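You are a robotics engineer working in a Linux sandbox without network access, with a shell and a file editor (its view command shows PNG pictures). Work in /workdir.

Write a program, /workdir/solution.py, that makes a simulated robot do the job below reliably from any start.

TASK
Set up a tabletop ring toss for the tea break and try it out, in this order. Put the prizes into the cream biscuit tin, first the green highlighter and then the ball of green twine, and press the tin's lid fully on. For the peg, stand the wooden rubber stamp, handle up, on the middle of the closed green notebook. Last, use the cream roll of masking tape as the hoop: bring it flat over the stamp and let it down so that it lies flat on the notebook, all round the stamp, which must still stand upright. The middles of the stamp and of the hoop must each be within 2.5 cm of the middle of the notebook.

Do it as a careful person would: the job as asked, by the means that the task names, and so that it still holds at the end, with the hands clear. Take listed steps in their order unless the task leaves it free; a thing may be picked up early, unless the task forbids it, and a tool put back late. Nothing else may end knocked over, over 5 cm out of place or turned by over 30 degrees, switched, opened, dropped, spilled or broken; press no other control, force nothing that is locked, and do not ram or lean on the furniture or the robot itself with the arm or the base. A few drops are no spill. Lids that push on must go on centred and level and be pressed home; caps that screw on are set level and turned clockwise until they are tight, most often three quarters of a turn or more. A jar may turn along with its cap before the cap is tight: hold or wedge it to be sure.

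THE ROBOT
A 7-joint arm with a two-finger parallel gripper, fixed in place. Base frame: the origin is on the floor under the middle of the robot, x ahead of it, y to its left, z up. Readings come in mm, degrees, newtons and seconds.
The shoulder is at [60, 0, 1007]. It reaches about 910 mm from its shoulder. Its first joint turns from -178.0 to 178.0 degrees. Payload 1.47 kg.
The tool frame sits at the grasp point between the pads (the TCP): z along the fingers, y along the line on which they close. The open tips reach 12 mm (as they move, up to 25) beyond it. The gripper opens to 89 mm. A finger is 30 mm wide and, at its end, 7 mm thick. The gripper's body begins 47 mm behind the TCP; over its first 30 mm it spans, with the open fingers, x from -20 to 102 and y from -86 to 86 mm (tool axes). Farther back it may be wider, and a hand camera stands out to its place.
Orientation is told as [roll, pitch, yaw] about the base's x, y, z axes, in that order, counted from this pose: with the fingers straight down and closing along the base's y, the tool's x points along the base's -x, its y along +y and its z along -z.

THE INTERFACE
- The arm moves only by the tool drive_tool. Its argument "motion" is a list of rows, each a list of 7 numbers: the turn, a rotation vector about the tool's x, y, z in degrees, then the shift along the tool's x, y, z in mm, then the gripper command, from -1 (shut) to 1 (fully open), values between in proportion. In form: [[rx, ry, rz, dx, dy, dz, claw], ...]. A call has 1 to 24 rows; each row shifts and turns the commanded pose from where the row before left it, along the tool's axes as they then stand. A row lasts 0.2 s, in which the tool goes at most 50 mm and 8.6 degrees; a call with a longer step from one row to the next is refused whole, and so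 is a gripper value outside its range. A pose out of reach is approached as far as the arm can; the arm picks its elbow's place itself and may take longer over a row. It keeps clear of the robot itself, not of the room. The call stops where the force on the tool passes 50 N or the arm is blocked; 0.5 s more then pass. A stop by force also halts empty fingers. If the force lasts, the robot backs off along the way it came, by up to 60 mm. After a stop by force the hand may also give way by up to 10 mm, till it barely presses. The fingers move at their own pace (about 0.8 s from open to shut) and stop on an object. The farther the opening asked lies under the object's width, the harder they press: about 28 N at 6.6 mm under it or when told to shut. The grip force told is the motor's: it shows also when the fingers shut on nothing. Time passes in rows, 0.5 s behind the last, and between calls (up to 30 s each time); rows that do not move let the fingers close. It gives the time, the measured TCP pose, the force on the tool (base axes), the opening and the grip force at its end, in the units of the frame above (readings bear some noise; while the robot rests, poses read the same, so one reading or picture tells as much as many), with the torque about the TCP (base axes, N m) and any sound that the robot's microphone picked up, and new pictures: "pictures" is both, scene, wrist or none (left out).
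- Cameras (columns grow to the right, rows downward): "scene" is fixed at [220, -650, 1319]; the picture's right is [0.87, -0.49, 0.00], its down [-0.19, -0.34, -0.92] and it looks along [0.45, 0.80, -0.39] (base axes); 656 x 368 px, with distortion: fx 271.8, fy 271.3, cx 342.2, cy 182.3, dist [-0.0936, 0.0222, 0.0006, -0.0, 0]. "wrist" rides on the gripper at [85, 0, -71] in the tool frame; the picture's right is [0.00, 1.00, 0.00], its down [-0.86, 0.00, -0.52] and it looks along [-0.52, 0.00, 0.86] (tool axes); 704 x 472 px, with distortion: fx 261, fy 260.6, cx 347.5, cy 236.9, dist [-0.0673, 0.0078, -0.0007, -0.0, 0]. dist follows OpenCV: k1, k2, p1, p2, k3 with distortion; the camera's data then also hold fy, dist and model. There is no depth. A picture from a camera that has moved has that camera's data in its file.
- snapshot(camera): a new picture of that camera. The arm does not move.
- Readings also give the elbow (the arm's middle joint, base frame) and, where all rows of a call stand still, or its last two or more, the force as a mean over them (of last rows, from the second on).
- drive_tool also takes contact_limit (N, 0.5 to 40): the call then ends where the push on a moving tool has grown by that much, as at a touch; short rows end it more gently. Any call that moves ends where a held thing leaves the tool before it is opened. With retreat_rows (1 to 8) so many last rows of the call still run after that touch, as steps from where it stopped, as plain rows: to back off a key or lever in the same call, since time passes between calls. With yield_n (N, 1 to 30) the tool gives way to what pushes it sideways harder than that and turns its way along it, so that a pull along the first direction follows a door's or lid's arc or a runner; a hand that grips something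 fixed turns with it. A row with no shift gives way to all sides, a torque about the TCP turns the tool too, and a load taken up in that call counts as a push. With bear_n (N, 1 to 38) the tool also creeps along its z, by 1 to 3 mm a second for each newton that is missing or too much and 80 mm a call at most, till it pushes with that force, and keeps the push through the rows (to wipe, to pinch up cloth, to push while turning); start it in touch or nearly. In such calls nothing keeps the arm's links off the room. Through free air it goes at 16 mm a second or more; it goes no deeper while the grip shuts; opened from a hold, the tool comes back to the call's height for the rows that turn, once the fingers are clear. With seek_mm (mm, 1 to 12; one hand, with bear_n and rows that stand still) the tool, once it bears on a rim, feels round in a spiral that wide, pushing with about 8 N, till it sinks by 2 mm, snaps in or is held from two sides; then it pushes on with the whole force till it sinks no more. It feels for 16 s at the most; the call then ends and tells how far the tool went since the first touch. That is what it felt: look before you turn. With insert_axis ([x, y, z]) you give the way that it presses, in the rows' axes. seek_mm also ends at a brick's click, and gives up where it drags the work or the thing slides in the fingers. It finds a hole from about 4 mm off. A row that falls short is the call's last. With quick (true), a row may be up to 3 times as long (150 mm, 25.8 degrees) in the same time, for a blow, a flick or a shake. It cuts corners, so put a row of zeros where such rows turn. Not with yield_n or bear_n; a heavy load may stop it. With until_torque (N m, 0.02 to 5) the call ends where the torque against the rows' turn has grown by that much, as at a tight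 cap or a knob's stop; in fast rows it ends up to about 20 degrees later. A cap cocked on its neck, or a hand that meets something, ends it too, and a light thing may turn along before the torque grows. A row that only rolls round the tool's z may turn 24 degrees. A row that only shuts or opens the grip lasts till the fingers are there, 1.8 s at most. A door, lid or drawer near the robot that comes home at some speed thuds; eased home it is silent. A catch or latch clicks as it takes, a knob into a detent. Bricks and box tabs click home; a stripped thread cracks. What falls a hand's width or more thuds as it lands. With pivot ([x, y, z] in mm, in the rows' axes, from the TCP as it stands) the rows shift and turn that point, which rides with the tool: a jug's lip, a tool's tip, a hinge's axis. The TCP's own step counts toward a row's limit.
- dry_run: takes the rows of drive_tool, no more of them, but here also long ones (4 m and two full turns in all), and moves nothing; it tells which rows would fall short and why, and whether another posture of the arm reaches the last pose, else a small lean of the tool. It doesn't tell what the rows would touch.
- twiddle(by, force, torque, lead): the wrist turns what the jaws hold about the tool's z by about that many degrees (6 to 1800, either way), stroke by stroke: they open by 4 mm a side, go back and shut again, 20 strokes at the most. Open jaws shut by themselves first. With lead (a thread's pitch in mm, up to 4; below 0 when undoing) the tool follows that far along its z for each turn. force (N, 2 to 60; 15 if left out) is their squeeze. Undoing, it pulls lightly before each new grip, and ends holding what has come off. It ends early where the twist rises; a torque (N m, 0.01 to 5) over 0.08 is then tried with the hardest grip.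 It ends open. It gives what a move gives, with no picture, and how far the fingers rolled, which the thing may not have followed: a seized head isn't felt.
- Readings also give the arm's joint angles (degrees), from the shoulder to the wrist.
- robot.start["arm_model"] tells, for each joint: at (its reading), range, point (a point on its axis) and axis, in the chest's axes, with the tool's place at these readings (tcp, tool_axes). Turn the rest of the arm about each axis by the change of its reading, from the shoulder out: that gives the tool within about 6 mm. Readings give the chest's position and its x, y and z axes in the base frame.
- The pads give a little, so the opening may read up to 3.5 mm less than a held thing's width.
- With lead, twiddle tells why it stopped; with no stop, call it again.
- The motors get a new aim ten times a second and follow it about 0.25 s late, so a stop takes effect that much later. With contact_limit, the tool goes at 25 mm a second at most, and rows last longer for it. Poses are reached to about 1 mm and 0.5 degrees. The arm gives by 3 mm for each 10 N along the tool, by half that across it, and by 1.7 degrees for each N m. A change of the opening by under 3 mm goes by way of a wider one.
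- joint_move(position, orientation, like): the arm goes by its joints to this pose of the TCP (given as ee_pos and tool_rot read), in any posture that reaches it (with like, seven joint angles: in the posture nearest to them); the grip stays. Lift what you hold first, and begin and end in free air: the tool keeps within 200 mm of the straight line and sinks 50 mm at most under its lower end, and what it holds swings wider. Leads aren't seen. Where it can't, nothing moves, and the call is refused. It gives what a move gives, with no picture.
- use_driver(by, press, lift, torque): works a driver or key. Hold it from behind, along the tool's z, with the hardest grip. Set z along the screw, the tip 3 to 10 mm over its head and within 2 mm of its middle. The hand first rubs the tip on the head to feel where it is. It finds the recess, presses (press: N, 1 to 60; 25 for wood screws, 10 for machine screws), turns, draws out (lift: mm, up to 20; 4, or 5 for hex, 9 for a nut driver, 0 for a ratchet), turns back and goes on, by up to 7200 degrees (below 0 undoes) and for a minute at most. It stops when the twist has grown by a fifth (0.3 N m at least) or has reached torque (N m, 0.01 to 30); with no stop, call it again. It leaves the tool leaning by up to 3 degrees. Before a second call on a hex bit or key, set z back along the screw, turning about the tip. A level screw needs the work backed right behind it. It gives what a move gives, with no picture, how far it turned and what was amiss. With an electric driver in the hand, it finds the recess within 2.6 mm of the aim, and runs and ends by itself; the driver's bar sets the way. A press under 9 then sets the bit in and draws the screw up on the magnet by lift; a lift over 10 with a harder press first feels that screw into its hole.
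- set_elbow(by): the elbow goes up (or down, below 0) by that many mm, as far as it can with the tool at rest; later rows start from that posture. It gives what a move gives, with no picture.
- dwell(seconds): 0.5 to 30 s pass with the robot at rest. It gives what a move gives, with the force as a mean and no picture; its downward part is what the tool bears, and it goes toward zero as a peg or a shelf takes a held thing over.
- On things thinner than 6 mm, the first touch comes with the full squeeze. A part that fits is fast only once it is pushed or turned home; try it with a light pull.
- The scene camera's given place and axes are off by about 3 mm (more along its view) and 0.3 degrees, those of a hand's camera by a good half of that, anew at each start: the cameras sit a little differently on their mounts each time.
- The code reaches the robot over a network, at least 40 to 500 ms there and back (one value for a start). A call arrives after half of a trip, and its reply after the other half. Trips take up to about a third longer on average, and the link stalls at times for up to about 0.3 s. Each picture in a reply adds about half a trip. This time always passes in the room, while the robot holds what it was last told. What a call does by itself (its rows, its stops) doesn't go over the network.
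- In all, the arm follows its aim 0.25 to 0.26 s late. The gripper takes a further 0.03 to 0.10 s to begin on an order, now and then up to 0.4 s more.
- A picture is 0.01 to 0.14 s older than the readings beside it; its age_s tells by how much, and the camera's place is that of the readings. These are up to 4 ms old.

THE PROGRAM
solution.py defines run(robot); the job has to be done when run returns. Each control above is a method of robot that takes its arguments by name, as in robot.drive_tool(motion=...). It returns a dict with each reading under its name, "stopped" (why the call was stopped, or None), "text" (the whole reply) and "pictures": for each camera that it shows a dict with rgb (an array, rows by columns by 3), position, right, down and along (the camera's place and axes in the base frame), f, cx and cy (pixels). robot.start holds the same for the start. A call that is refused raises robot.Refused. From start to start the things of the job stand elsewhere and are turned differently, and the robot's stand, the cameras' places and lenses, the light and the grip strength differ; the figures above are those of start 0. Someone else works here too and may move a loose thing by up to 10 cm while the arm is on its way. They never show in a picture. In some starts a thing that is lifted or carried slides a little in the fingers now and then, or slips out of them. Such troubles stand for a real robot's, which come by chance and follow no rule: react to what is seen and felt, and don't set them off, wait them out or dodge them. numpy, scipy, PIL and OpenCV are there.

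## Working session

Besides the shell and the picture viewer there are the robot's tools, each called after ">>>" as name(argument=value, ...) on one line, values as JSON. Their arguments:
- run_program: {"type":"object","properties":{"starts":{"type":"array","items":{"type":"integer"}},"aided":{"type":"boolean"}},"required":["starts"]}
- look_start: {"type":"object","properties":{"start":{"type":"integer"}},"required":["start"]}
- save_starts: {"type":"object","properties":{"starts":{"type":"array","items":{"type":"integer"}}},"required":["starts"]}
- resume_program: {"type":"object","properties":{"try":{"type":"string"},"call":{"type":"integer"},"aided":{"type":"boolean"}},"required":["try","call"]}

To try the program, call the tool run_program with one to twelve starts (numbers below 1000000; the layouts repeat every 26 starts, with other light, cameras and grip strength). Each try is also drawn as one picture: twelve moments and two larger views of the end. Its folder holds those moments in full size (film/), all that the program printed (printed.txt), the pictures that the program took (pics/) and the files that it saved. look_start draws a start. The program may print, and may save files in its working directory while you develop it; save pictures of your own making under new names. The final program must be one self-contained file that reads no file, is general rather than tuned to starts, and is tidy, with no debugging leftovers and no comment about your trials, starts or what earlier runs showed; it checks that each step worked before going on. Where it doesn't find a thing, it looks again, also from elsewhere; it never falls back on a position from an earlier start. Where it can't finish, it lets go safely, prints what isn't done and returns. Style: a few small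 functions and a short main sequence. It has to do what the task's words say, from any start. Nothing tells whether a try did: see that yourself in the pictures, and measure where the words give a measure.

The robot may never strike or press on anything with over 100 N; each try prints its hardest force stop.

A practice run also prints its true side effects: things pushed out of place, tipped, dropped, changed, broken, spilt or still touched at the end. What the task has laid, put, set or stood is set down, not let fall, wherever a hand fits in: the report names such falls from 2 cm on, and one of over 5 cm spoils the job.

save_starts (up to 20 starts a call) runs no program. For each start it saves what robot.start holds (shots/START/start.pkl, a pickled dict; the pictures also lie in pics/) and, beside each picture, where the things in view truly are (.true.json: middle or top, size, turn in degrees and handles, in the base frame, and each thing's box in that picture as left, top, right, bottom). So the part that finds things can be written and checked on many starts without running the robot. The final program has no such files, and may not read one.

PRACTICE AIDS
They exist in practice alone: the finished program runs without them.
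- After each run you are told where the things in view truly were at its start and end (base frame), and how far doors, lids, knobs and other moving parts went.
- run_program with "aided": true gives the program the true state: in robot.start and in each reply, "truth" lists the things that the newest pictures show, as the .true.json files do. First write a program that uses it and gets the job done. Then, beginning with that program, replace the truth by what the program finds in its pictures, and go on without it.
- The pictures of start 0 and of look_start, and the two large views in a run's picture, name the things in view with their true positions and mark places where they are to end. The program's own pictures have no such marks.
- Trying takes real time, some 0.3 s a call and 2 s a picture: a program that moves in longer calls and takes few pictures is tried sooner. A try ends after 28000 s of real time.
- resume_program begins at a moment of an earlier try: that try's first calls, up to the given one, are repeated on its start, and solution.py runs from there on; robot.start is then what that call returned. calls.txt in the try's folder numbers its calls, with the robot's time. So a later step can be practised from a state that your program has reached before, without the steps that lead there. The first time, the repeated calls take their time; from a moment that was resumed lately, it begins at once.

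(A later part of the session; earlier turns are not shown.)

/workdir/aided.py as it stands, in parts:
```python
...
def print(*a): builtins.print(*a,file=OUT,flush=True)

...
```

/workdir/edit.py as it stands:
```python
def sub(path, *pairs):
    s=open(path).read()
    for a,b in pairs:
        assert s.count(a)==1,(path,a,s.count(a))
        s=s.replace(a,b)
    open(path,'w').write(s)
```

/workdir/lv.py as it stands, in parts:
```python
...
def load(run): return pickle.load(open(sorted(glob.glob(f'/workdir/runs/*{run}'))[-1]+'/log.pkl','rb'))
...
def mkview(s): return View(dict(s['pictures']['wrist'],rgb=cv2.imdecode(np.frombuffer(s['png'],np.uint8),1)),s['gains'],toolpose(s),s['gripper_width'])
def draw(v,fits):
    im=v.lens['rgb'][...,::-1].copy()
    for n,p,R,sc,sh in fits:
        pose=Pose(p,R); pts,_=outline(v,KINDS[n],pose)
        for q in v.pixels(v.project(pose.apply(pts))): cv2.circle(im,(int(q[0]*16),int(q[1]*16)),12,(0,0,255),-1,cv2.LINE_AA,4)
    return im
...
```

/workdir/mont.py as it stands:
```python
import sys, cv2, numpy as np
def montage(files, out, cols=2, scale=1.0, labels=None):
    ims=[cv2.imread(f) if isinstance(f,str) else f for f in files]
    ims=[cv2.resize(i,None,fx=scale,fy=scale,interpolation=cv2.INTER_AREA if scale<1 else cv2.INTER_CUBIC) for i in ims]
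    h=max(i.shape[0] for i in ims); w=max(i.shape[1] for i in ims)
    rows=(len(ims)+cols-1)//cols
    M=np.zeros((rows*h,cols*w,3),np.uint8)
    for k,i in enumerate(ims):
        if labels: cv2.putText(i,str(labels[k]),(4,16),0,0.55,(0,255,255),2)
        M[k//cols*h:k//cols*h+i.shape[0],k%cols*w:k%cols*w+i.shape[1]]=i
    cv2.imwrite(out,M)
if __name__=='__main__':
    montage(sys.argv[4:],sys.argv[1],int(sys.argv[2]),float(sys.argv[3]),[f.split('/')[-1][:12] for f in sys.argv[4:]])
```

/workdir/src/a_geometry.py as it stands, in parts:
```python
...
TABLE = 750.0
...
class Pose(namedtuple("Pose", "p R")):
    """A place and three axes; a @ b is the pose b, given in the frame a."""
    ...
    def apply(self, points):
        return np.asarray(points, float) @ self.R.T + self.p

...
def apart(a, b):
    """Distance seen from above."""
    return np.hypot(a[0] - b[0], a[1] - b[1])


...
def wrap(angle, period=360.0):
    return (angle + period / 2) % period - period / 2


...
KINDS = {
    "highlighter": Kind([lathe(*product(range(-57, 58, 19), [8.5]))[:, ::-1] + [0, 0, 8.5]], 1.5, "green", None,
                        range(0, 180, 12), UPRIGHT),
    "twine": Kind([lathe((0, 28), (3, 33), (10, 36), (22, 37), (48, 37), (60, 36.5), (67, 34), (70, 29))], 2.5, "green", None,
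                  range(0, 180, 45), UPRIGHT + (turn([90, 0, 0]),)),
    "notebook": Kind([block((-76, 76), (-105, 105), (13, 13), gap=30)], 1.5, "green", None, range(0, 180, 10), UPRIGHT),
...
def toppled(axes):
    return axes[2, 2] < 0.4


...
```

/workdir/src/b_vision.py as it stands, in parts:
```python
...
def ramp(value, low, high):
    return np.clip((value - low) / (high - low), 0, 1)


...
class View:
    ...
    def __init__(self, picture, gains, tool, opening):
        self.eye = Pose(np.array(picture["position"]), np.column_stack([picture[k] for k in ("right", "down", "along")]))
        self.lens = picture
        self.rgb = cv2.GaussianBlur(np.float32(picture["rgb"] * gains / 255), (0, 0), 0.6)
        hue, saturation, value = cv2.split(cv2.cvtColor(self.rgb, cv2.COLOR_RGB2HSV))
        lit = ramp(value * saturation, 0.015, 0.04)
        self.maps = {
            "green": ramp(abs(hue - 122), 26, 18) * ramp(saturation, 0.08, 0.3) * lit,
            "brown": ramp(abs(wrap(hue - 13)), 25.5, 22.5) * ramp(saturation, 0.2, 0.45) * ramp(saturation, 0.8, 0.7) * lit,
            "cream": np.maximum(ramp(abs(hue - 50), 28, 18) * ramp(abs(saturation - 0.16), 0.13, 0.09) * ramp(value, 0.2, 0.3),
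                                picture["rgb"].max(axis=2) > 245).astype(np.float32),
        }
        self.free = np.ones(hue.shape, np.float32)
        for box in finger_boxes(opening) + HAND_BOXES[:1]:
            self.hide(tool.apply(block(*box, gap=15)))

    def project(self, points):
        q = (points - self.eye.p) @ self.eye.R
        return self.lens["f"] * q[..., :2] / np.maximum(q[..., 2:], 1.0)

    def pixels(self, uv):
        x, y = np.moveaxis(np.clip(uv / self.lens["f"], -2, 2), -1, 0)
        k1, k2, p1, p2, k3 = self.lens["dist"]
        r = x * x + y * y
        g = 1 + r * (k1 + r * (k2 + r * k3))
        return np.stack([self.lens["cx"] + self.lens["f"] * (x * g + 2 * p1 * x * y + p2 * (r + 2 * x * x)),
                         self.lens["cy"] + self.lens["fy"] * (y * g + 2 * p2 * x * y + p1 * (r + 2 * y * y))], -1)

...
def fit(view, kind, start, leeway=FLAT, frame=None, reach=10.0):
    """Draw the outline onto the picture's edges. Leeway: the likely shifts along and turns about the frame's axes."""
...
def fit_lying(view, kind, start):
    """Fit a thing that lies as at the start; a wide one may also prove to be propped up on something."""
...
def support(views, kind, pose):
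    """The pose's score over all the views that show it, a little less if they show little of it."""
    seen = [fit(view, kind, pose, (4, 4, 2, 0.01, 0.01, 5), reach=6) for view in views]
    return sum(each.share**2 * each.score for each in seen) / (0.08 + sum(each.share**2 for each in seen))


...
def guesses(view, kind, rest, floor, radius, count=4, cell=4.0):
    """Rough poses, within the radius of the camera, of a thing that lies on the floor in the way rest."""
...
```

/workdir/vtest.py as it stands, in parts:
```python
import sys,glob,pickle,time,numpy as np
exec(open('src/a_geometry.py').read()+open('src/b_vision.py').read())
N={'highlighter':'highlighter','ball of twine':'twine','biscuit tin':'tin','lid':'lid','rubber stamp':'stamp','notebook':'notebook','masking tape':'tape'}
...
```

```bash
cd /workdir && cat src/z_debug.py src/z_drop.py ev.sh lv.py summ.py edit.py
```

```text
# ---- development logging
import pickle as _pickle, time as _time, traceback as _tb, inspect as _inspect
_OUT, _LOG = open("out.txt", "w"), []
def _say(*a): print(*a, file=_OUT, flush=True)
_KNOWN = ('time_s','ee_pos','tool_rot','wrist_force','ft_torque','gripper_width','finger_force','joint angles','elbow','chest position','chest axes',"joints allow a turn about the tool's z of",'truth')
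def _where(): return ">".join(f.function for f in _inspect.stack(0)[2:7][::-1] if f.function not in ("<genexpr>", "wrapped", "follow", "<lambda>", "persist", "run", "_drive", "_view"))
_drive0, _view0, _fit0, _run0 = Arm.drive, Arm.view, fit, run
def _drive(self, rows, **kw):
    ok = _drive0(self, rows, **kw); st = self.reading
    extra = [l[:170] for l in st['text'].split('\n') if l.split(':')[0] not in _KNOWN and 'mean force' not in l and 'changed by as much' not in l]
    _say(f"  t{st['time_s']} {_where()} n{len(rows)} p{st['ee_pos']} F{st['wrist_force']} w{st['gripper_width']} f{st['finger_force']} q{np.round(st['joint angles']).astype(int).tolist()} e{st['elbow'][2]:.0f}", 'STOP' if st['stopped'] else '', extra or '')
    return ok
def _view(self):
    v = _view0(self); _say(f"  VIEW {len(_LOG)} {_where()}")
    _LOG.append((_where(), dict(ee_pos=self.reading['ee_pos'], tool_rot=self.reading['tool_rot'], gripper_width=self.width, gains=self.gains,
                 pictures={'wrist': {k: x for k, x in v.lens.items() if k != 'rgb'}}, png=cv2.imencode('.png', v.lens['rgb'])[1].tobytes(), fits=[])))
    return v
def _note(caller, kind, start, s):
    n = [n for n in KINDS if KINDS[n] is kind][0]; _LOG[-1][1]['fits'].append((n, s.pose.p, s.pose.R, s.score, s.share))
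    _say(f"      {caller} {n} score {s.score:.2f} share {s.share:.2f} at {s.pose.p.round(1)} moved {(s.pose.p - start.p).round(1)} turned {np.linalg.norm(turn_between(start.R, s.pose.R)):.1f} tilt {tilt(s.pose):.1f}")
_lying0, _held0 = fit_lying, fit_held
def fit_lying(view, kind, start):
    s = _lying0(view, kind, start)
    if _inspect.currentframe().f_back.f_code.co_name == "refit": _note("refit", kind, start, s)
    return s
def fit_held(view, kind, tool, hold, swing):
    s = _held0(view, kind, tool, hold, swing); _note("held", kind, tool @ hold, s); return s
Arm.drive, Arm.view = _drive, _view
def _trace(name, show):
    f = getattr(Bench, name)
    def wrapped(self, *a):
        t = _time.process_time(); r = f(self, *a); _say(f"    {name}", show(self, a, r), f"cpu {_time.process_time() - t:.1f}"); return r
    setattr(Bench, name, wrapped)
_trace("search", lambda s, a, r: f"{a[1]} {r} " + (f"{s.poses[a[1]].p.round(1)} tilt {tilt(s.poses[a[1]]):.0f}" if r else ""))
_trace("best_grasp", lambda s, a, r: f"{a[0]} cost {r[0]:.1f} choice {r[1]}")
_trace("touch_down", lambda s, a, r: f"{s.held} {r:.1f}")
_init0 = Mishap.__init__
def _init(self, *a): _init0(self, *a); _say("MISHAP", *a)
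Mishap.__init__ = _init
def run(robot):
    try: _run0(robot)
    except BaseException: _say(_tb.format_exc()); raise
    finally: _pickle.dump(_LOG, open("log.pkl", "wb"))


# ---- practice only: let things fall on purpose, to exercise the recovery
_NAMES = {'highlighter':'highlighter','twine':'ball of twine','tin':'biscuit tin','lid':'lid','stamp':'rubber stamp','notebook':'notebook','tape':'masking tape'}
class _S: bench = None; plan = None; rng = None; left = {}
_rise0, _drive1, _binit0, _view1 = Bench.rise, Arm.drive, Bench.__init__, Arm.view
def _binit(self, robot):
    _binit0(self, robot); _S.bench = self; _S.left = dict(DROPS)
    _S.rng = np.random.default_rng(SEED + int(robot.start["pictures"]["wrist"]["rgb"][::7, ::7].sum()))
    snap0 = robot.snapshot
    def snap(**kw):
        r = snap0(**kw); _S.truth = r.get("truth"); return r
    robot.snapshot = snap
def _rise(self):
    if self.held and _inspect.currentframe().f_back.f_code.co_name == "pick" and _S.left.get(self.held, 0) > 0:
        _S.plan = (_S.rng.choice(["rise", "travel", "come_down", "touch_down"], p=PHASES), _S.rng.random() ** POWER)
    _rise0(self)
def _dropdrive(self, rows, **kw):
    b = _S.bench
    names = [f.function for f in _inspect.stack(0)[1:8]]
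    phase = "touch_down" if "touch_down" in names else next((p for p in ("rise", "travel", "come_down") if p in names), None)
    if not (b and b.held and _S.plan and phase == _S.plan[0] and (len(rows) > 1 or phase == "rise") and "put_back" not in names):
        return _drive1(self, rows, **kw)
    k = int(_S.plan[1] * min(len(rows), 14 if phase == "touch_down" else 99)); _S.plan = None; _S.left[b.held] -= 1
    claw = min(1, 2 * (self.width + 16) / FULL_OPENING - 1)
    motion = [[*map(float, r), -1] for r in rows[:k]] + [[*map(float, r), claw] for r in rows[k:k + 2]]
    self.reading = self.robot.drive_tool(motion=motion)
    _say("DROP", b.held, phase, k, "of", len(rows), self.reading["ee_pos"]); print("DROP", b.held, phase, k, "of", len(rows))
    self.reading = self.robot.drive_tool(motion=[[0, 0, 0, 0, 0, 0, -1]])
    if self.width > 5: self.reading = self.robot.drive_tool(motion=[[0, 0, 0, 0, 0, 0, -1]])
    self.reading["stopped"] = "dropped for the test"
    return False
def _tview(self):
    v = _view1(self); b = _S.bench; T = getattr(_S, "truth", None) or []
    T = T["things"] if isinstance(T, dict) else T
    _LOG[-1][1]["truth"] = T
    for t in T:
        if b and any(t["name"] == _NAMES[n] for n in b.fallen): _say("      TRUE", t["name"], t["centre"], "yaw", t["yaw"], "tilt", t["tilt"])
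    return v
Bench.__init__, Bench.rise, Arm.drive, Arm.view = _binit, _rise, _dropdrive, _tview
STEPS = {k: v for i, (k, v) in enumerate(STEPS.items()) if i in ONLY}
#!/bin/bash
# ev.sh RUN [n] : the events of a run
grep -E "DROP|MISHAP|TRUE|search|best_grasp|touch_down [a-z]+ |reach|heard|>grip|Trace" runs/$1/out.txt | sed -E 's/ F\[[^]]*\]//; s/out of reach, approached as far as the arm can/REACH/; s/ cpu 0\..//' | uniq | cut -c1-${3:-170} | head -${2:-40}
"""lv.py RUN cols scale idx... : montage of logged views with the fitted outlines"""
import sys,glob,pickle
exec(open('/workdir/clean.py').read())
from mont import montage
def load(run): return pickle.load(open(sorted(glob.glob(f'/workdir/runs/*{run}'))[-1]+'/log.pkl','rb'))
def toolpose(s): return Pose(np.array(s['ee_pos']),Rotation.from_euler('xyz',s['tool_rot'],degrees=True).as_matrix()@TOOL_ZERO)
def mkview(s): return View(dict(s['pictures']['wrist'],rgb=cv2.imdecode(np.frombuffer(s['png'],np.uint8),1)),s['gains'],toolpose(s),s['gripper_width'])
def draw(v,fits):
    im=v.lens['rgb'][...,::-1].copy()
    for n,p,R,sc,sh in fits:
        pose=Pose(p,R); pts,_=outline(v,KINDS[n],pose)
        for q in v.pixels(v.project(pose.apply(pts))): cv2.circle(im,(int(q[0]*16),int(q[1]*16)),12,(0,0,255),-1,cv2.LINE_AA,4)
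    return im
if __name__=='__main__':
    ims=[];lab=[]
    for a in sys.argv[4:]:
        run,i=a.split(':') if ':' in a else (sys.argv[1],a); t,s=load(run)[int(i)]
        ims.append(draw(mkview(s),s['fits'])); lab.append(f"{a} {t.split('>')[-1]} "+' '.join(f'{f[0][:4]} {f[3]:.2f}' for f in s['fits']))
    montage(ims,'/workdir/v/a.png',int(sys.argv[2]),float(sys.argv[3]),lab)
import sys,glob,re,numpy as np
for d in sorted(glob.glob(f'/workdir/runs/{sys.argv[1]}_*'),key=lambda x:int(x.split('start')[-1])):
    T=open(d+'/out.txt').read().split('\n')
    td=[l.split()[1][:4]+l.split()[2] for l in T if l.startswith('    touch_down')]
    el=min(int(m.group(1)) for l in T for m in [re.search(r' e(\d+) ',l)] if m)
    sc={}
    for l in T:
        m=re.match(r'      (refit|held) (\w+) score ([\d.]+)',l)
        if m and float(m.group(3))>0.45: k=m.group(1)[0]+m.group(2)[:4]; sc[k]=min(sc.get(k,1),float(m.group(3)))
    print(d.split('/')[-1],'elbow',el,'snaps',sum('snap' in l for l in T),'reach',sum('reach' in l for l in T),'td',' '.join(td),'| low',{k:v for k,v in sc.items() if v<0.75})
def sub(path, *pairs):
    s=open(path).read()
    for a,b in pairs:
        assert s.count(a)==1,(path,a,s.count(a))
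        s=s.replace(a,b)
    open(path,'w').write(s)
```

```bash
cd /workdir && ls runs | tail -20 && ./ev.sh 017_start7 70 190 && python3 lv.py 017_start7 3 0.8 19 20 22 23 25 26
```

```text
015_start39
015_start40
015_start41
015_start42
015_start43
015_start44
015_start45
015_start47
016_start11
016_start18
016_start2
016_start22
016_start4
016_start7
017_start14
017_start16
017_start18
017_start2
017_start22
017_start7
    search highlighter True [235.6 398.4 750. ] tilt 0
    search twine True [309.7 292.8 750. ] tilt 0
    search notebook True [486.7 206.4 750. ] tilt 0
    search stamp True [594.4 522.5 750. ] tilt 0 cpu 2.4
    search tin True [423.8 466.4 750. ] tilt 0
    search lid True [165.4 542.3 750. ] tilt 0
    search tape True [737.9 -86.8 750. ] tilt 0 cpu 1.2
    best_grasp stamp cost 3.3 choice 6
  t41.2 stand_stamp>move>pick>grip>_dropdrive n1 p[590.3, 519.6, 819.4] w31.2 f28.0 q[38, 47, 8, 86, -14, 18, 9] e1168  
DROP stamp travel 8 of 12 [510.4, 271.8, 863.8]
MISHAP dropped for the test
      TRUE rubber stamp [539.0, 374.0, 766.0] yaw -3.0 tilt 89
    search stamp True [535.2 336.9 765.4] tilt 90
      TRUE rubber stamp [539.0, 374.0, 766.0] yaw -3.0 tilt 89
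    best_grasp stamp cost 148.4 choice 4
      TRUE rubber stamp [539.0, 374.0, 766.0] yaw -3.0 tilt 89
MISHAP the fingers aren't round the stamp
      TRUE rubber stamp [539.0, 374.0, 766.0] yaw -3.0 tilt 89
    search stamp True [534.8 337.2 765.4] tilt 90
      TRUE rubber stamp [539.0, 374.0, 766.0] yaw -3.0 tilt 89
    best_grasp stamp cost 152.1 choice 5
      TRUE rubber stamp [539.0, 374.0, 766.0] yaw -3.0 tilt 89
  t97.5 stand_stamp>move>pick>grip>_dropdrive n1 p[536.1, 395.4, 780.4] w30.8 f27.7 q[27, 36, 4, 109, 89, 40, -134] e1210  
DROP stamp travel 17 of 22 [503.6, 210.6, 835.5]
MISHAP dropped for the test
      TRUE rubber stamp [499.0, 233.0, 779.0] yaw -112.0 tilt 89
    search stamp True [460.4 251.3 778.4] tilt 90
      TRUE rubber stamp [499.0, 233.0, 779.0] yaw -112.0 tilt 89
    best_grasp stamp cost 11.3 choice 0
      TRUE rubber stamp [499.0, 233.0, 779.0] yaw -112.0 tilt 89
MISHAP the stamp is no longer where it was
      TRUE rubber stamp [499.0, 233.0, 779.0] yaw -112.0 tilt 89
    best_grasp stamp cost 15.3 choice 0
      TRUE rubber stamp [499.0, 233.0, 779.0] yaw -112.0 tilt 89
MISHAP the stamp is no longer where it was
      TRUE rubber stamp [499.0, 233.0, 779.0] yaw -112.0 tilt 89
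    best_grasp stamp cost 15.3 choice 1
      TRUE rubber stamp [499.0, 233.0, 779.0] yaw -112.0 tilt 89
MISHAP the stamp is no longer where it was
      TRUE rubber stamp [499.0, 233.0, 779.0] yaw -112.0 tilt 89
    best_grasp stamp cost 19.3 choice 0
      TRUE rubber stamp [499.0, 233.0, 779.0] yaw -112.0 tilt 89
MISHAP the stamp is no longer where it was
      TRUE rubber stamp [499.0, 233.0, 779.0] yaw -112.0 tilt 89
    best_grasp stamp cost 19.3 choice 1
      TRUE rubber stamp [499.0, 233.0, 779.0] yaw -112.0 tilt 89
MISHAP the stamp is no longer where it was
      TRUE rubber stamp [499.0, 233.0, 779.0] yaw -112.0 tilt 89
    best_grasp stamp cost 23.3 choice 0
      TRUE rubber stamp [499.0, 233.0, 779.0] yaw -112.0 tilt 89
MISHAP the stamp is no longer where it was
      TRUE rubber stamp [499.0, 233.0, 779.0] yaw -112.0 tilt 89
    best_grasp stamp cost 23.3 choice 1
      TRUE rubber stamp [499.0, 233.0, 779.0] yaw -112.0 tilt 89
MISHAP the stamp is no longer where it was
      TRUE rubber stamp [499.0, 233.0, 779.0] yaw -112.0 tilt 89
    best_grasp stamp cost 27.3 choice 0
      TRUE rubber stamp [499.0, 233.0, 779.0] yaw -112.0 tilt 89
MISHAP the stamp is no longer where it was
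      TRUE rubber stamp [499.0, 233.0, 779.0] yaw -112.0 tilt 89
    best_grasp stamp cost 27.3 choice 1
      TRUE rubber stamp [499.0, 233.0, 779.0] yaw -112.0 tilt 89
MISHAP the stamp is no longer where it was
      TRUE rubber stamp [499.0, 233.0, 779.0] yaw -112.0 tilt 89
    best_grasp stamp cost 31.3 choice 0
      TRUE rubber stamp [499.0, 233.0, 779.0] yaw -112.0 tilt 89
MISHAP the stamp is no longer where it was
      TRUE rubber stamp [499.0, 233.0, 779.0] yaw -112.0 tilt 89
    best_grasp stamp cost 31.3 choice 1
      TRUE rubber stamp [499.0, 233.0, 779.0] yaw -112.0 tilt 89
```

View /workdir/v/a.png

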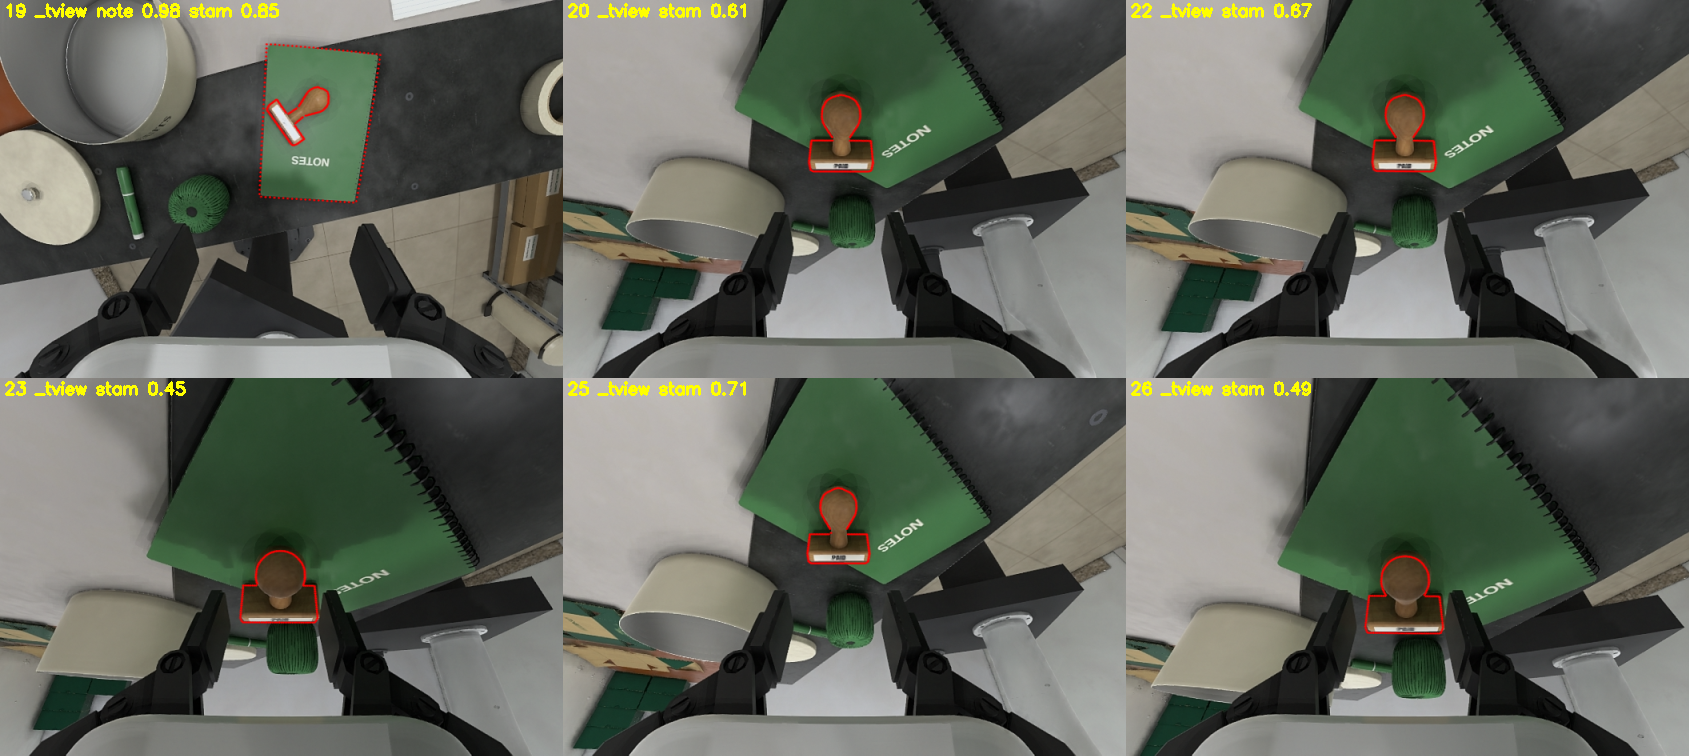

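```bash
cd /workdir && cat > /tmp/t1.py <<'E'
import sys; sys.path.insert(0,'/workdir')
exec(open('/workdir/lv.py').read().split("if __name__")[0])
L=load('017_start7'); ims=[]
for i in (20,23,26):
    s=L[i][1]; v=mkview(s); n,p,R,sc,sh=s['fits'][0]
    c=v.pixels(v.project(Pose(p,R).apply([0,0,30]))).astype(int)
    crop=lambda im: cv2.resize(im[c[1]-70:c[1]+60,c[0]-70:c[0]+70],None,fx=3,fy=3,interpolation=cv2.INTER_NEAREST)
    hsv=cv2.cvtColor(v.rgb,cv2.COLOR_RGB2HSV)
    ims.append(np.hstack([crop(np.uint8(np.clip(v.rgb[...,::-1]*255*1.5,0,255))),crop(cv2.cvtColor(np.uint8(v.maps['brown']*255),cv2.COLOR_GRAY2BGR)),crop(cv2.applyColorMap(np.uint8(np.clip(hsv[...,0]*2,0,255)),cv2.COLORMAP_JET)),crop(draw(v,s['fits']))]))
    q=v.pixels(v.project(Pose(p,R).apply([[20,0,18],[20,-8,18],[20,8,18],[0,0,60]]))).astype(int)
    print([hsv[b,a].round(2) for a,b in q])
cv2.imwrite('/workdir/v/a.png',np.vstack(ims))
E
python3 /tmp/t1.py
```

```text
[array([37.95,  0.58,  0.25], dtype=float32), array([39.79,  0.6 ,  0.19], dtype=float32), array([35.74,  0.56,  0.31], dtype=float32), array([29.67,  0.5 ,  0.45], dtype=float32)]
[array([39.36,  0.57,  0.2 ], dtype=float32), array([41.95,  0.57,  0.18], dtype=float32), array([39.32,  0.53,  0.25], dtype=float32), array([30.77,  0.48,  0.31], dtype=float32)]
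[array([41.25,  0.55,  0.22], dtype=float32), array([44.41,  0.6 ,  0.16], dtype=float32), array([39.94,  0.53,  0.26], dtype=float32), array([30.71,  0.48,  0.37], dtype=float32)]
```

View /workdir/v/a.png

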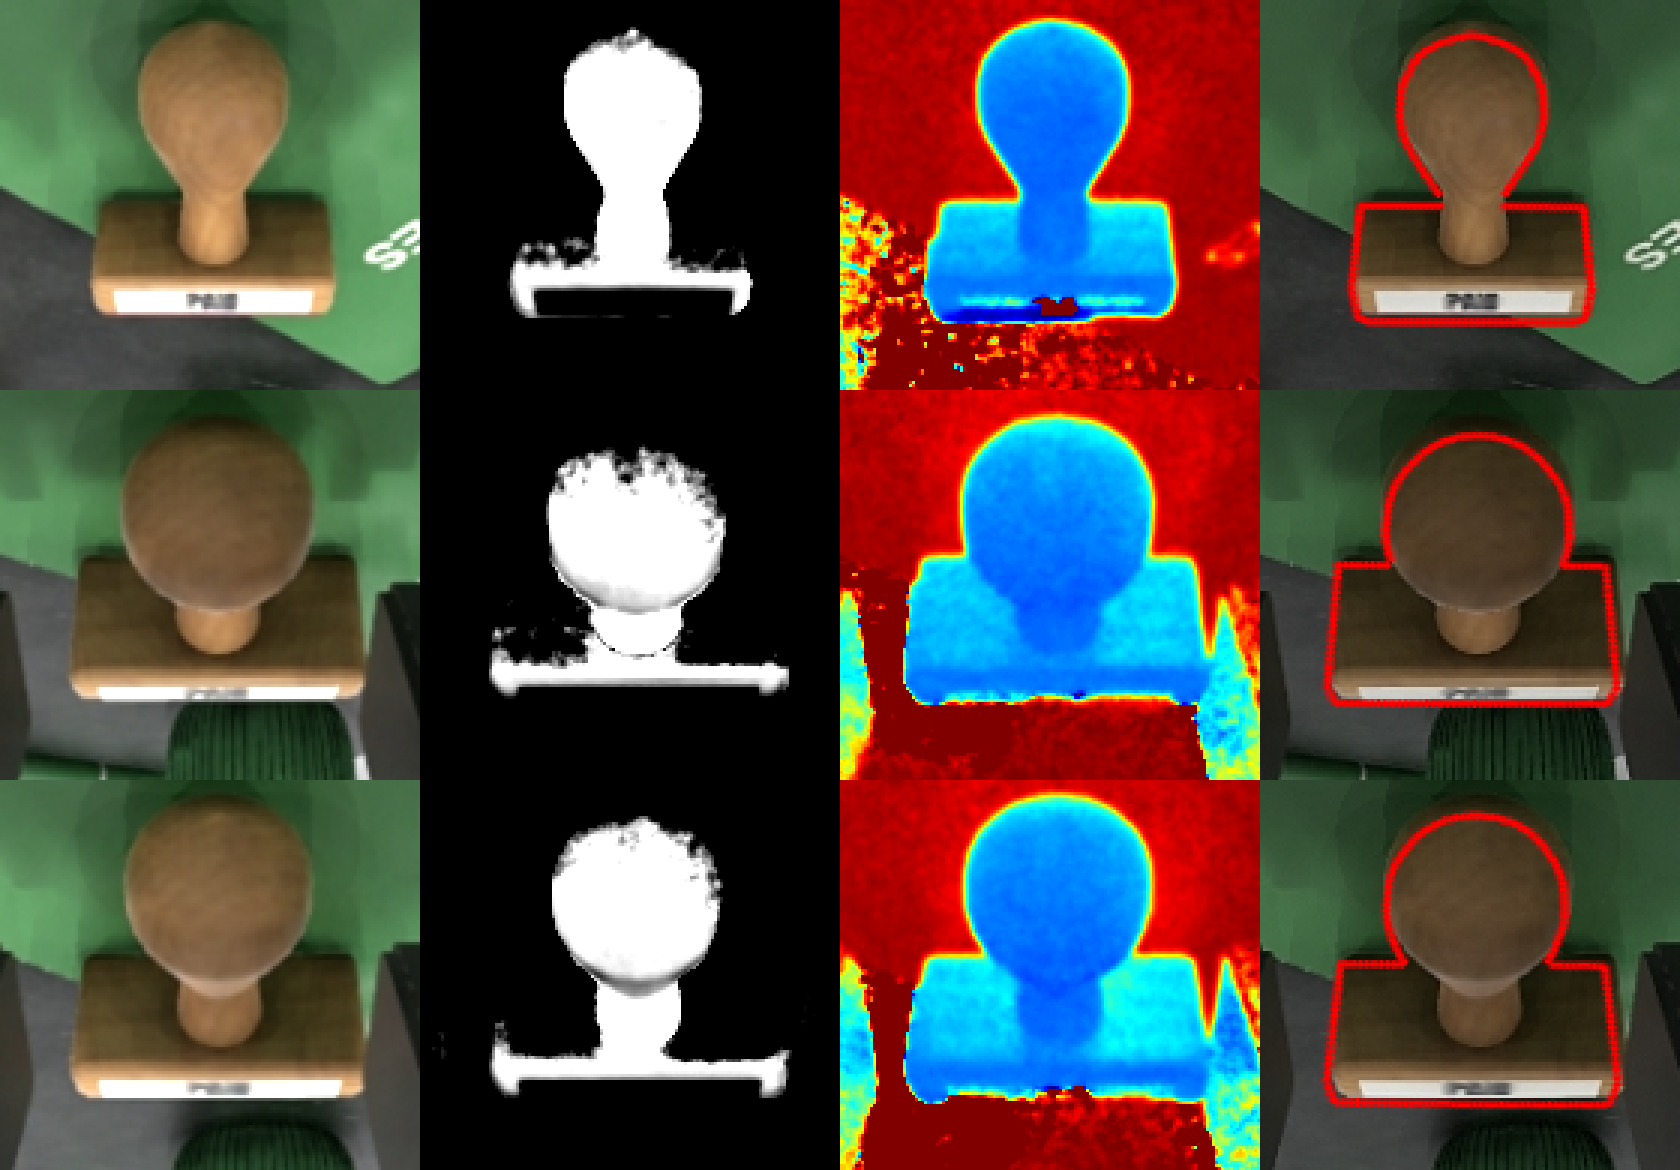

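```bash
cd /workdir && cat > /tmp/t2.py <<'E'
import sys; sys.path.insert(0,'/workdir')
exec(open('/workdir/lv.py').read().split("if __name__")[0])
from multiprocessing import Pool
import os
def variants(v):
    hue, saturation, value = cv2.split(cv2.cvtColor(v.rgb, cv2.COLOR_RGB2HSV))
    lit = ramp(value * saturation, 0.015, 0.04); h=wrap(hue)
    sat=ramp(saturation, 0.2, 0.45) * ramp(saturation, 0.8, 0.7) * lit
    return [v.maps['brown'],
      ramp(h,-13,-9)*ramp(h-18*ramp(saturation,0.4,0.5),38.5,35.5)*sat,
      ramp(abs(h-24),37,31)*sat,
      ramp(h,-13,-9)*ramp(h-30*ramp(saturation,0.35,0.5)*ramp(value,0.5,0.35),38.5,35.5)*sat]
def job(d):
    out=[]
    for i,(t,s) in enumerate(pickle.load(open(d+'/log.pkl','rb'))):
        for n,p,R,sc,sh in s['fits']:
            if n=='stamp' and sc>0.4 and sh>0.2:
                v=mkview(s); row=[]
                for m in variants(v):
                    v.maps['brown']=np.float32(m); r=fit(v,KINDS['stamp'],Pose(p,R)); row.append(r.score)
                out.append((os.path.basename(d),i,toppled(R),*row))
    return out
ds=[d for d in sorted(glob.glob('/workdir/runs/01[4-7]_*')) if os.path.exists(d+'/log.pkl')]
R=sum(Pool(8).map(job,ds),[])
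A=np.array([r[3:] for r in R]); T=np.array([r[2] for r in R])
for nm,m in (('up',~T),('top',T)):
    print(nm,m.sum(),'mean',A[m].mean(0).round(3),'p5',np.percentile(A[m],5,axis=0).round(2),'<.62',(A[m]<.62).sum(0))
for r in R:
    if min(r[4:])<0.68: print(r[:3],np.round(r[3:],2))
E
nproc; python3 /tmp/t2.py
```

```text
2
up 345 mean [0.984 0.986 0.989 0.986] p5 [0.94 0.95 0.96 0.95] <.62 [2 2 2 2]
top 112 mean [0.884 0.931 0.933 0.936] p5 [0.54 0.79 0.79 0.79] <.62 [13  1  1  1]
('016_start2', 10, np.True_) [0.5  0.49 0.45 0.5 ]
('017_start2', 13, np.False_) [0.5  0.43 0.53 0.49]
('017_start2', 18, np.False_) [0.44 0.44 0.51 0.42]
```

```bash
cd /workdir && cat > /tmp/t3.py <<'E'
import sys; sys.path.insert(0,'/workdir')
exec(open('/tmp/t2.py').read().split("def job")[0])
def job(d):
    L=pickle.load(open(d+'/log.pkl','rb')); views=[mkview(s) for t,s in L[:3]]
    maps=[variants(v) for v in views]; kind=KINDS['stamp']; out=[]
    first=next(p for t,s in L for n,p,R,sc,sh in s['fits'] if n=='stamp')
    for k in (0,1,2):
        for v,m in zip(views,maps): v.maps['brown']=np.float32(m[k])
        seen=[fit_lying(v,kind,g) for v,rest in product(views,kind.rests) for g in guesses(v,kind,rest,TABLE,600)]
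        c=sorted(((support(views,kind,e.pose),e.pose) for e in seen if e.score>0.6 and e.share>0.4),key=lambda x:-x[0])
        if not c: out.append('none'); continue
        other=max([s for s,p in c if apart(p.p,c[0][1].p)>70],default=0)
        top=max([s for s,p in c if toppled(p.R)!=toppled(c[0][1].R)],default=0)
        out.append(f"{c[0][0]:.2f} d{apart(c[0][1].p,first):3.0f} {'T' if toppled(c[0][1].R) else 'U'} o{other:.2f} t{top:.2f}")
    return os.path.basename(d),out
ds=[d for d in sorted(glob.glob('/workdir/runs/01[4-7]_*')) if os.path.exists(d+'/log.pkl')]
def safe(d):
    try: return job(d)
    except StopIteration: return d,['-']
for d,o in Pool(2).map(safe,ds): print(d,' | '.join(o))
E
time python3 /tmp/t3.py
```

```text
014_start1 0.89 d  4 U o0.00 t0.00 | 0.89 d  4 U o0.00 t0.00 | 0.89 d  4 U o0.00 t0.00
014_start10 0.90 d  1 U o0.00 t0.00 | 0.90 d  1 U o0.00 t0.00 | 0.90 d  1 U o0.00 t0.00
014_start12 0.87 d  4 U o0.00 t0.37 | 0.87 d  4 U o0.00 t0.37 | 0.87 d  4 U o0.00 t0.37
014_start20 0.89 d  5 U o0.00 t0.00 | 0.79 d  1 U o0.00 t0.00 | 0.79 d  1 U o0.00 t0.00
014_start3 0.87 d  2 U o0.00 t0.44 | 0.87 d  2 U o0.00 t0.44 | 0.85 d  1 U o0.00 t0.47
014_start5 0.91 d  3 U o0.00 t0.00 | 0.91 d  3 U o0.00 t0.00 | 0.91 d  3 U o0.00 t0.00
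014_start6 0.90 d  4 U o0.00 t0.32 | 0.90 d  4 U o0.00 t0.32 | 0.90 d  4 U o0.00 t0.32
014_start8 0.89 d  1 U o0.00 t0.00 | 0.89 d  1 U o0.00 t0.00 | 0.89 d  1 U o0.00 t0.00
015_start28 0.92 d  1 U o0.00 t0.00 | 0.92 d  1 U o0.00 t0.00 | 0.92 d  1 U o0.00 t0.00
015_start30 0.89 d  2 U o0.00 t0.00 | 0.89 d  2 U o0.00 t0.00 | 0.88 d  2 U o0.00 t0.00
015_start33 0.91 d  2 U o0.00 t0.00 | 0.85 d  3 U o0.00 t0.00 | 0.85 d  3 U o0.00 t0.00
015_start37 0.75 d  2 U o0.00 t0.00 | 0.75 d  2 U o0.00 t0.00 | 0.74 d  2 U o0.00 t0.00
015_start39 0.93 d  4 U o0.00 t0.00 | 0.93 d  4 U o0.00 t0.00 | 0.93 d  4 U o0.00 t0.00
015_start40 0.85 d  3 U o0.00 t0.38 | 0.85 d  3 U o0.00 t0.38 | 0.85 d  3 U o0.00 t0.00
/workdir/runs/015_start41 -
/workdir/runs/015_start42 -
015_start43 0.92 d  2 U o0.00 t0.00 | 0.92 d  2 U o0.00 t0.00 | 0.93 d  2 U o0.00 t0.00
015_start44 0.92 d  3 U o0.66 t0.66 | 0.92 d  3 U o0.57 t0.00 | 0.91 d  3 U o0.62 t0.59
015_start45 0.89 d  1 U o0.00 t0.00 | 0.89 d  1 U o0.00 t0.00 | 0.89 d  1 U o0.00 t0.00
015_start47 0.83 d  2 U o0.00 t0.00 | 0.83 d  2 U o0.00 t0.00 | 0.83 d  2 U o0.00 t0.00
016_start11 0.72 d  0 U o0.00 t0.00 | 0.72 d  0 U o0.00 t0.00 | 0.69 d  1 U o0.00 t0.00
016_start18 0.91 d  1 U o0.00 t0.00 | 0.91 d  1 U o0.65 t0.65 | 0.90 d  1 U o0.65 t0.63
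016_start2 0.93 d  4 U o0.00 t0.00 | 0.93 d  4 U o0.00 t0.00 | 0.93 d  4 U o0.00 t0.00
016_start22 0.91 d  2 U o0.69 t0.69 | 0.91 d  2 U o0.63 t0.63 | 0.91 d  2 U o0.59 t0.59
016_start4 0.91 d  2 U o0.00 t0.00 | 0.91 d  2 U o0.00 t0.00 | 0.90 d  2 U o0.00 t0.00
016_start7 0.85 d  2 U o0.00 t0.00 | 0.85 d  2 U o0.00 t0.00 | 0.85 d  2 U o0.00 t0.00
017_start14 0.88 d  3 U o0.36 t0.42 | 0.88 d  3 U o0.00 t0.42 | 0.89 d  3 U o0.00 t0.44
017_start16 0.86 d  2 U o0.00 t0.48 | 0.86 d  2 U o0.00 t0.48 | 0.83 d  1 U o0.00 t0.00
017_start18 0.91 d  2 U o0.75 t0.75 | 0.91 d  2 U o0.67 t0.64 | 0.91 d  2 U o0.62 t0.62
017_start2 0.93 d  4 U o0.00 t0.00 | 0.93 d  4 U o0.00 t0.00 | 0.93 d  4 U o0.00 t0.00
017_start22 0.91 d  2 U o0.69 t0.69 | 0.91 d  2 U o0.63 t0.63 | 0.91 d  2 U o0.59 t0.59
017_start7 0.84 d  2 U o0.36 t0.36 | 0.84 d  2 U o0.00 t0.00 | 0.84 d  2 U o0.00 t0.00
real	1m38.688s
user	3m2.375s
sys	0m1.204s
```

```bash
cd /workdir && python3 - <<'E'
from edit import sub
sub('src/b_vision.py',('ramp(abs(wrap(hue - 13)), 25.5, 22.5)','ramp(abs(wrap(hue - 24)), 37, 31)'))
import glob,json
task={'highlighter','ball of twine','biscuit tin','lid','rubber stamp','notebook','masking tape'}
for d in sorted(glob.glob('shots/*'),key=lambda x:int(x.split('/')[-1]))[:26]:
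    seen={}
    for f in glob.glob(d+'/**/*.true.json',recursive=True):
        T=json.load(open(f)); T=T['things'] if isinstance(T,dict) else T
        for t in T: seen[t['name']]=t
    print(d,[(n,[int(x) for x in t.get('centre',t.get('top',[]))],[int(x) for x in t.get('size',[])]) for n,t in seen.items() if n not in task][:8])
E
```

```text
shots/0 []
shots/1 []
shots/2 []
shots/3 []
shots/4 []
shots/5 [('desk fan vanes', [730, 604, 1015], [])]
shots/6 []
shots/7 [('desk fan vanes', [730, 533, 1015], [])]
shots/8 [('desk fan vanes', [695, 568, 1015], []), ('desk fan speed dial', [675, 548, 797], [])]
shots/9 [('order card', [707, 283, 750], [127, 76, 1])]
shots/10 []
shots/11 []
shots/12 []
shots/13 [('top green box blank tuck flap', [237, 750, 758], []), ('green box blank tuck flap', [216, 776, 752], [])]
shots/14 []
shots/15 []
shots/16 []
shots/17 []
shots/18 [('order card', [600, -50, 750], [127, 76, 1]), ('ink pad', [599, -205, 757], [110, 72, 14])]
shots/19 []
shots/20 [('order card', [600, -150, 750], [127, 76, 1]), ('ink pad', [599, -305, 757], [110, 72, 14]), ('desk fan vanes', [843, 110, 1015], []), ('ink pad lid', [671, -305, 752], []), ('round sticker', [746, -197, 751], [32, 30, 1])]
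shots/21 []
shots/22 [('order card', [550, -100, 750], [127, 76, 1]), ('ink pad', [549, -255, 757], [110, 72, 14]), ('ink pad lid', [621, -255, 752], []), ('round sticker', [734, -185, 751], [32, 30, 1]), ('backing card of the stickers', [715, -185, 750], [120, 80, 1]), ('marker pen', [580, -370, 759], [135, 20, 18])]
shots/23 []
shots/24 []
shots/25 []
```

```bash
cd /workdir && python3 - <<'E'
import cv2,glob
from mont import montage
ims=[];lab=[]
for k in (0,2,7,14,18,22):
    f=sorted(glob.glob(f'shots/{k}/**/*scene*.png',recursive=True))[0]; ims.append(cv2.imread(f)); lab.append(str(k))
montage(ims,'v/a.png',3,0.9,lab)
E
```

```text
(no output)
```

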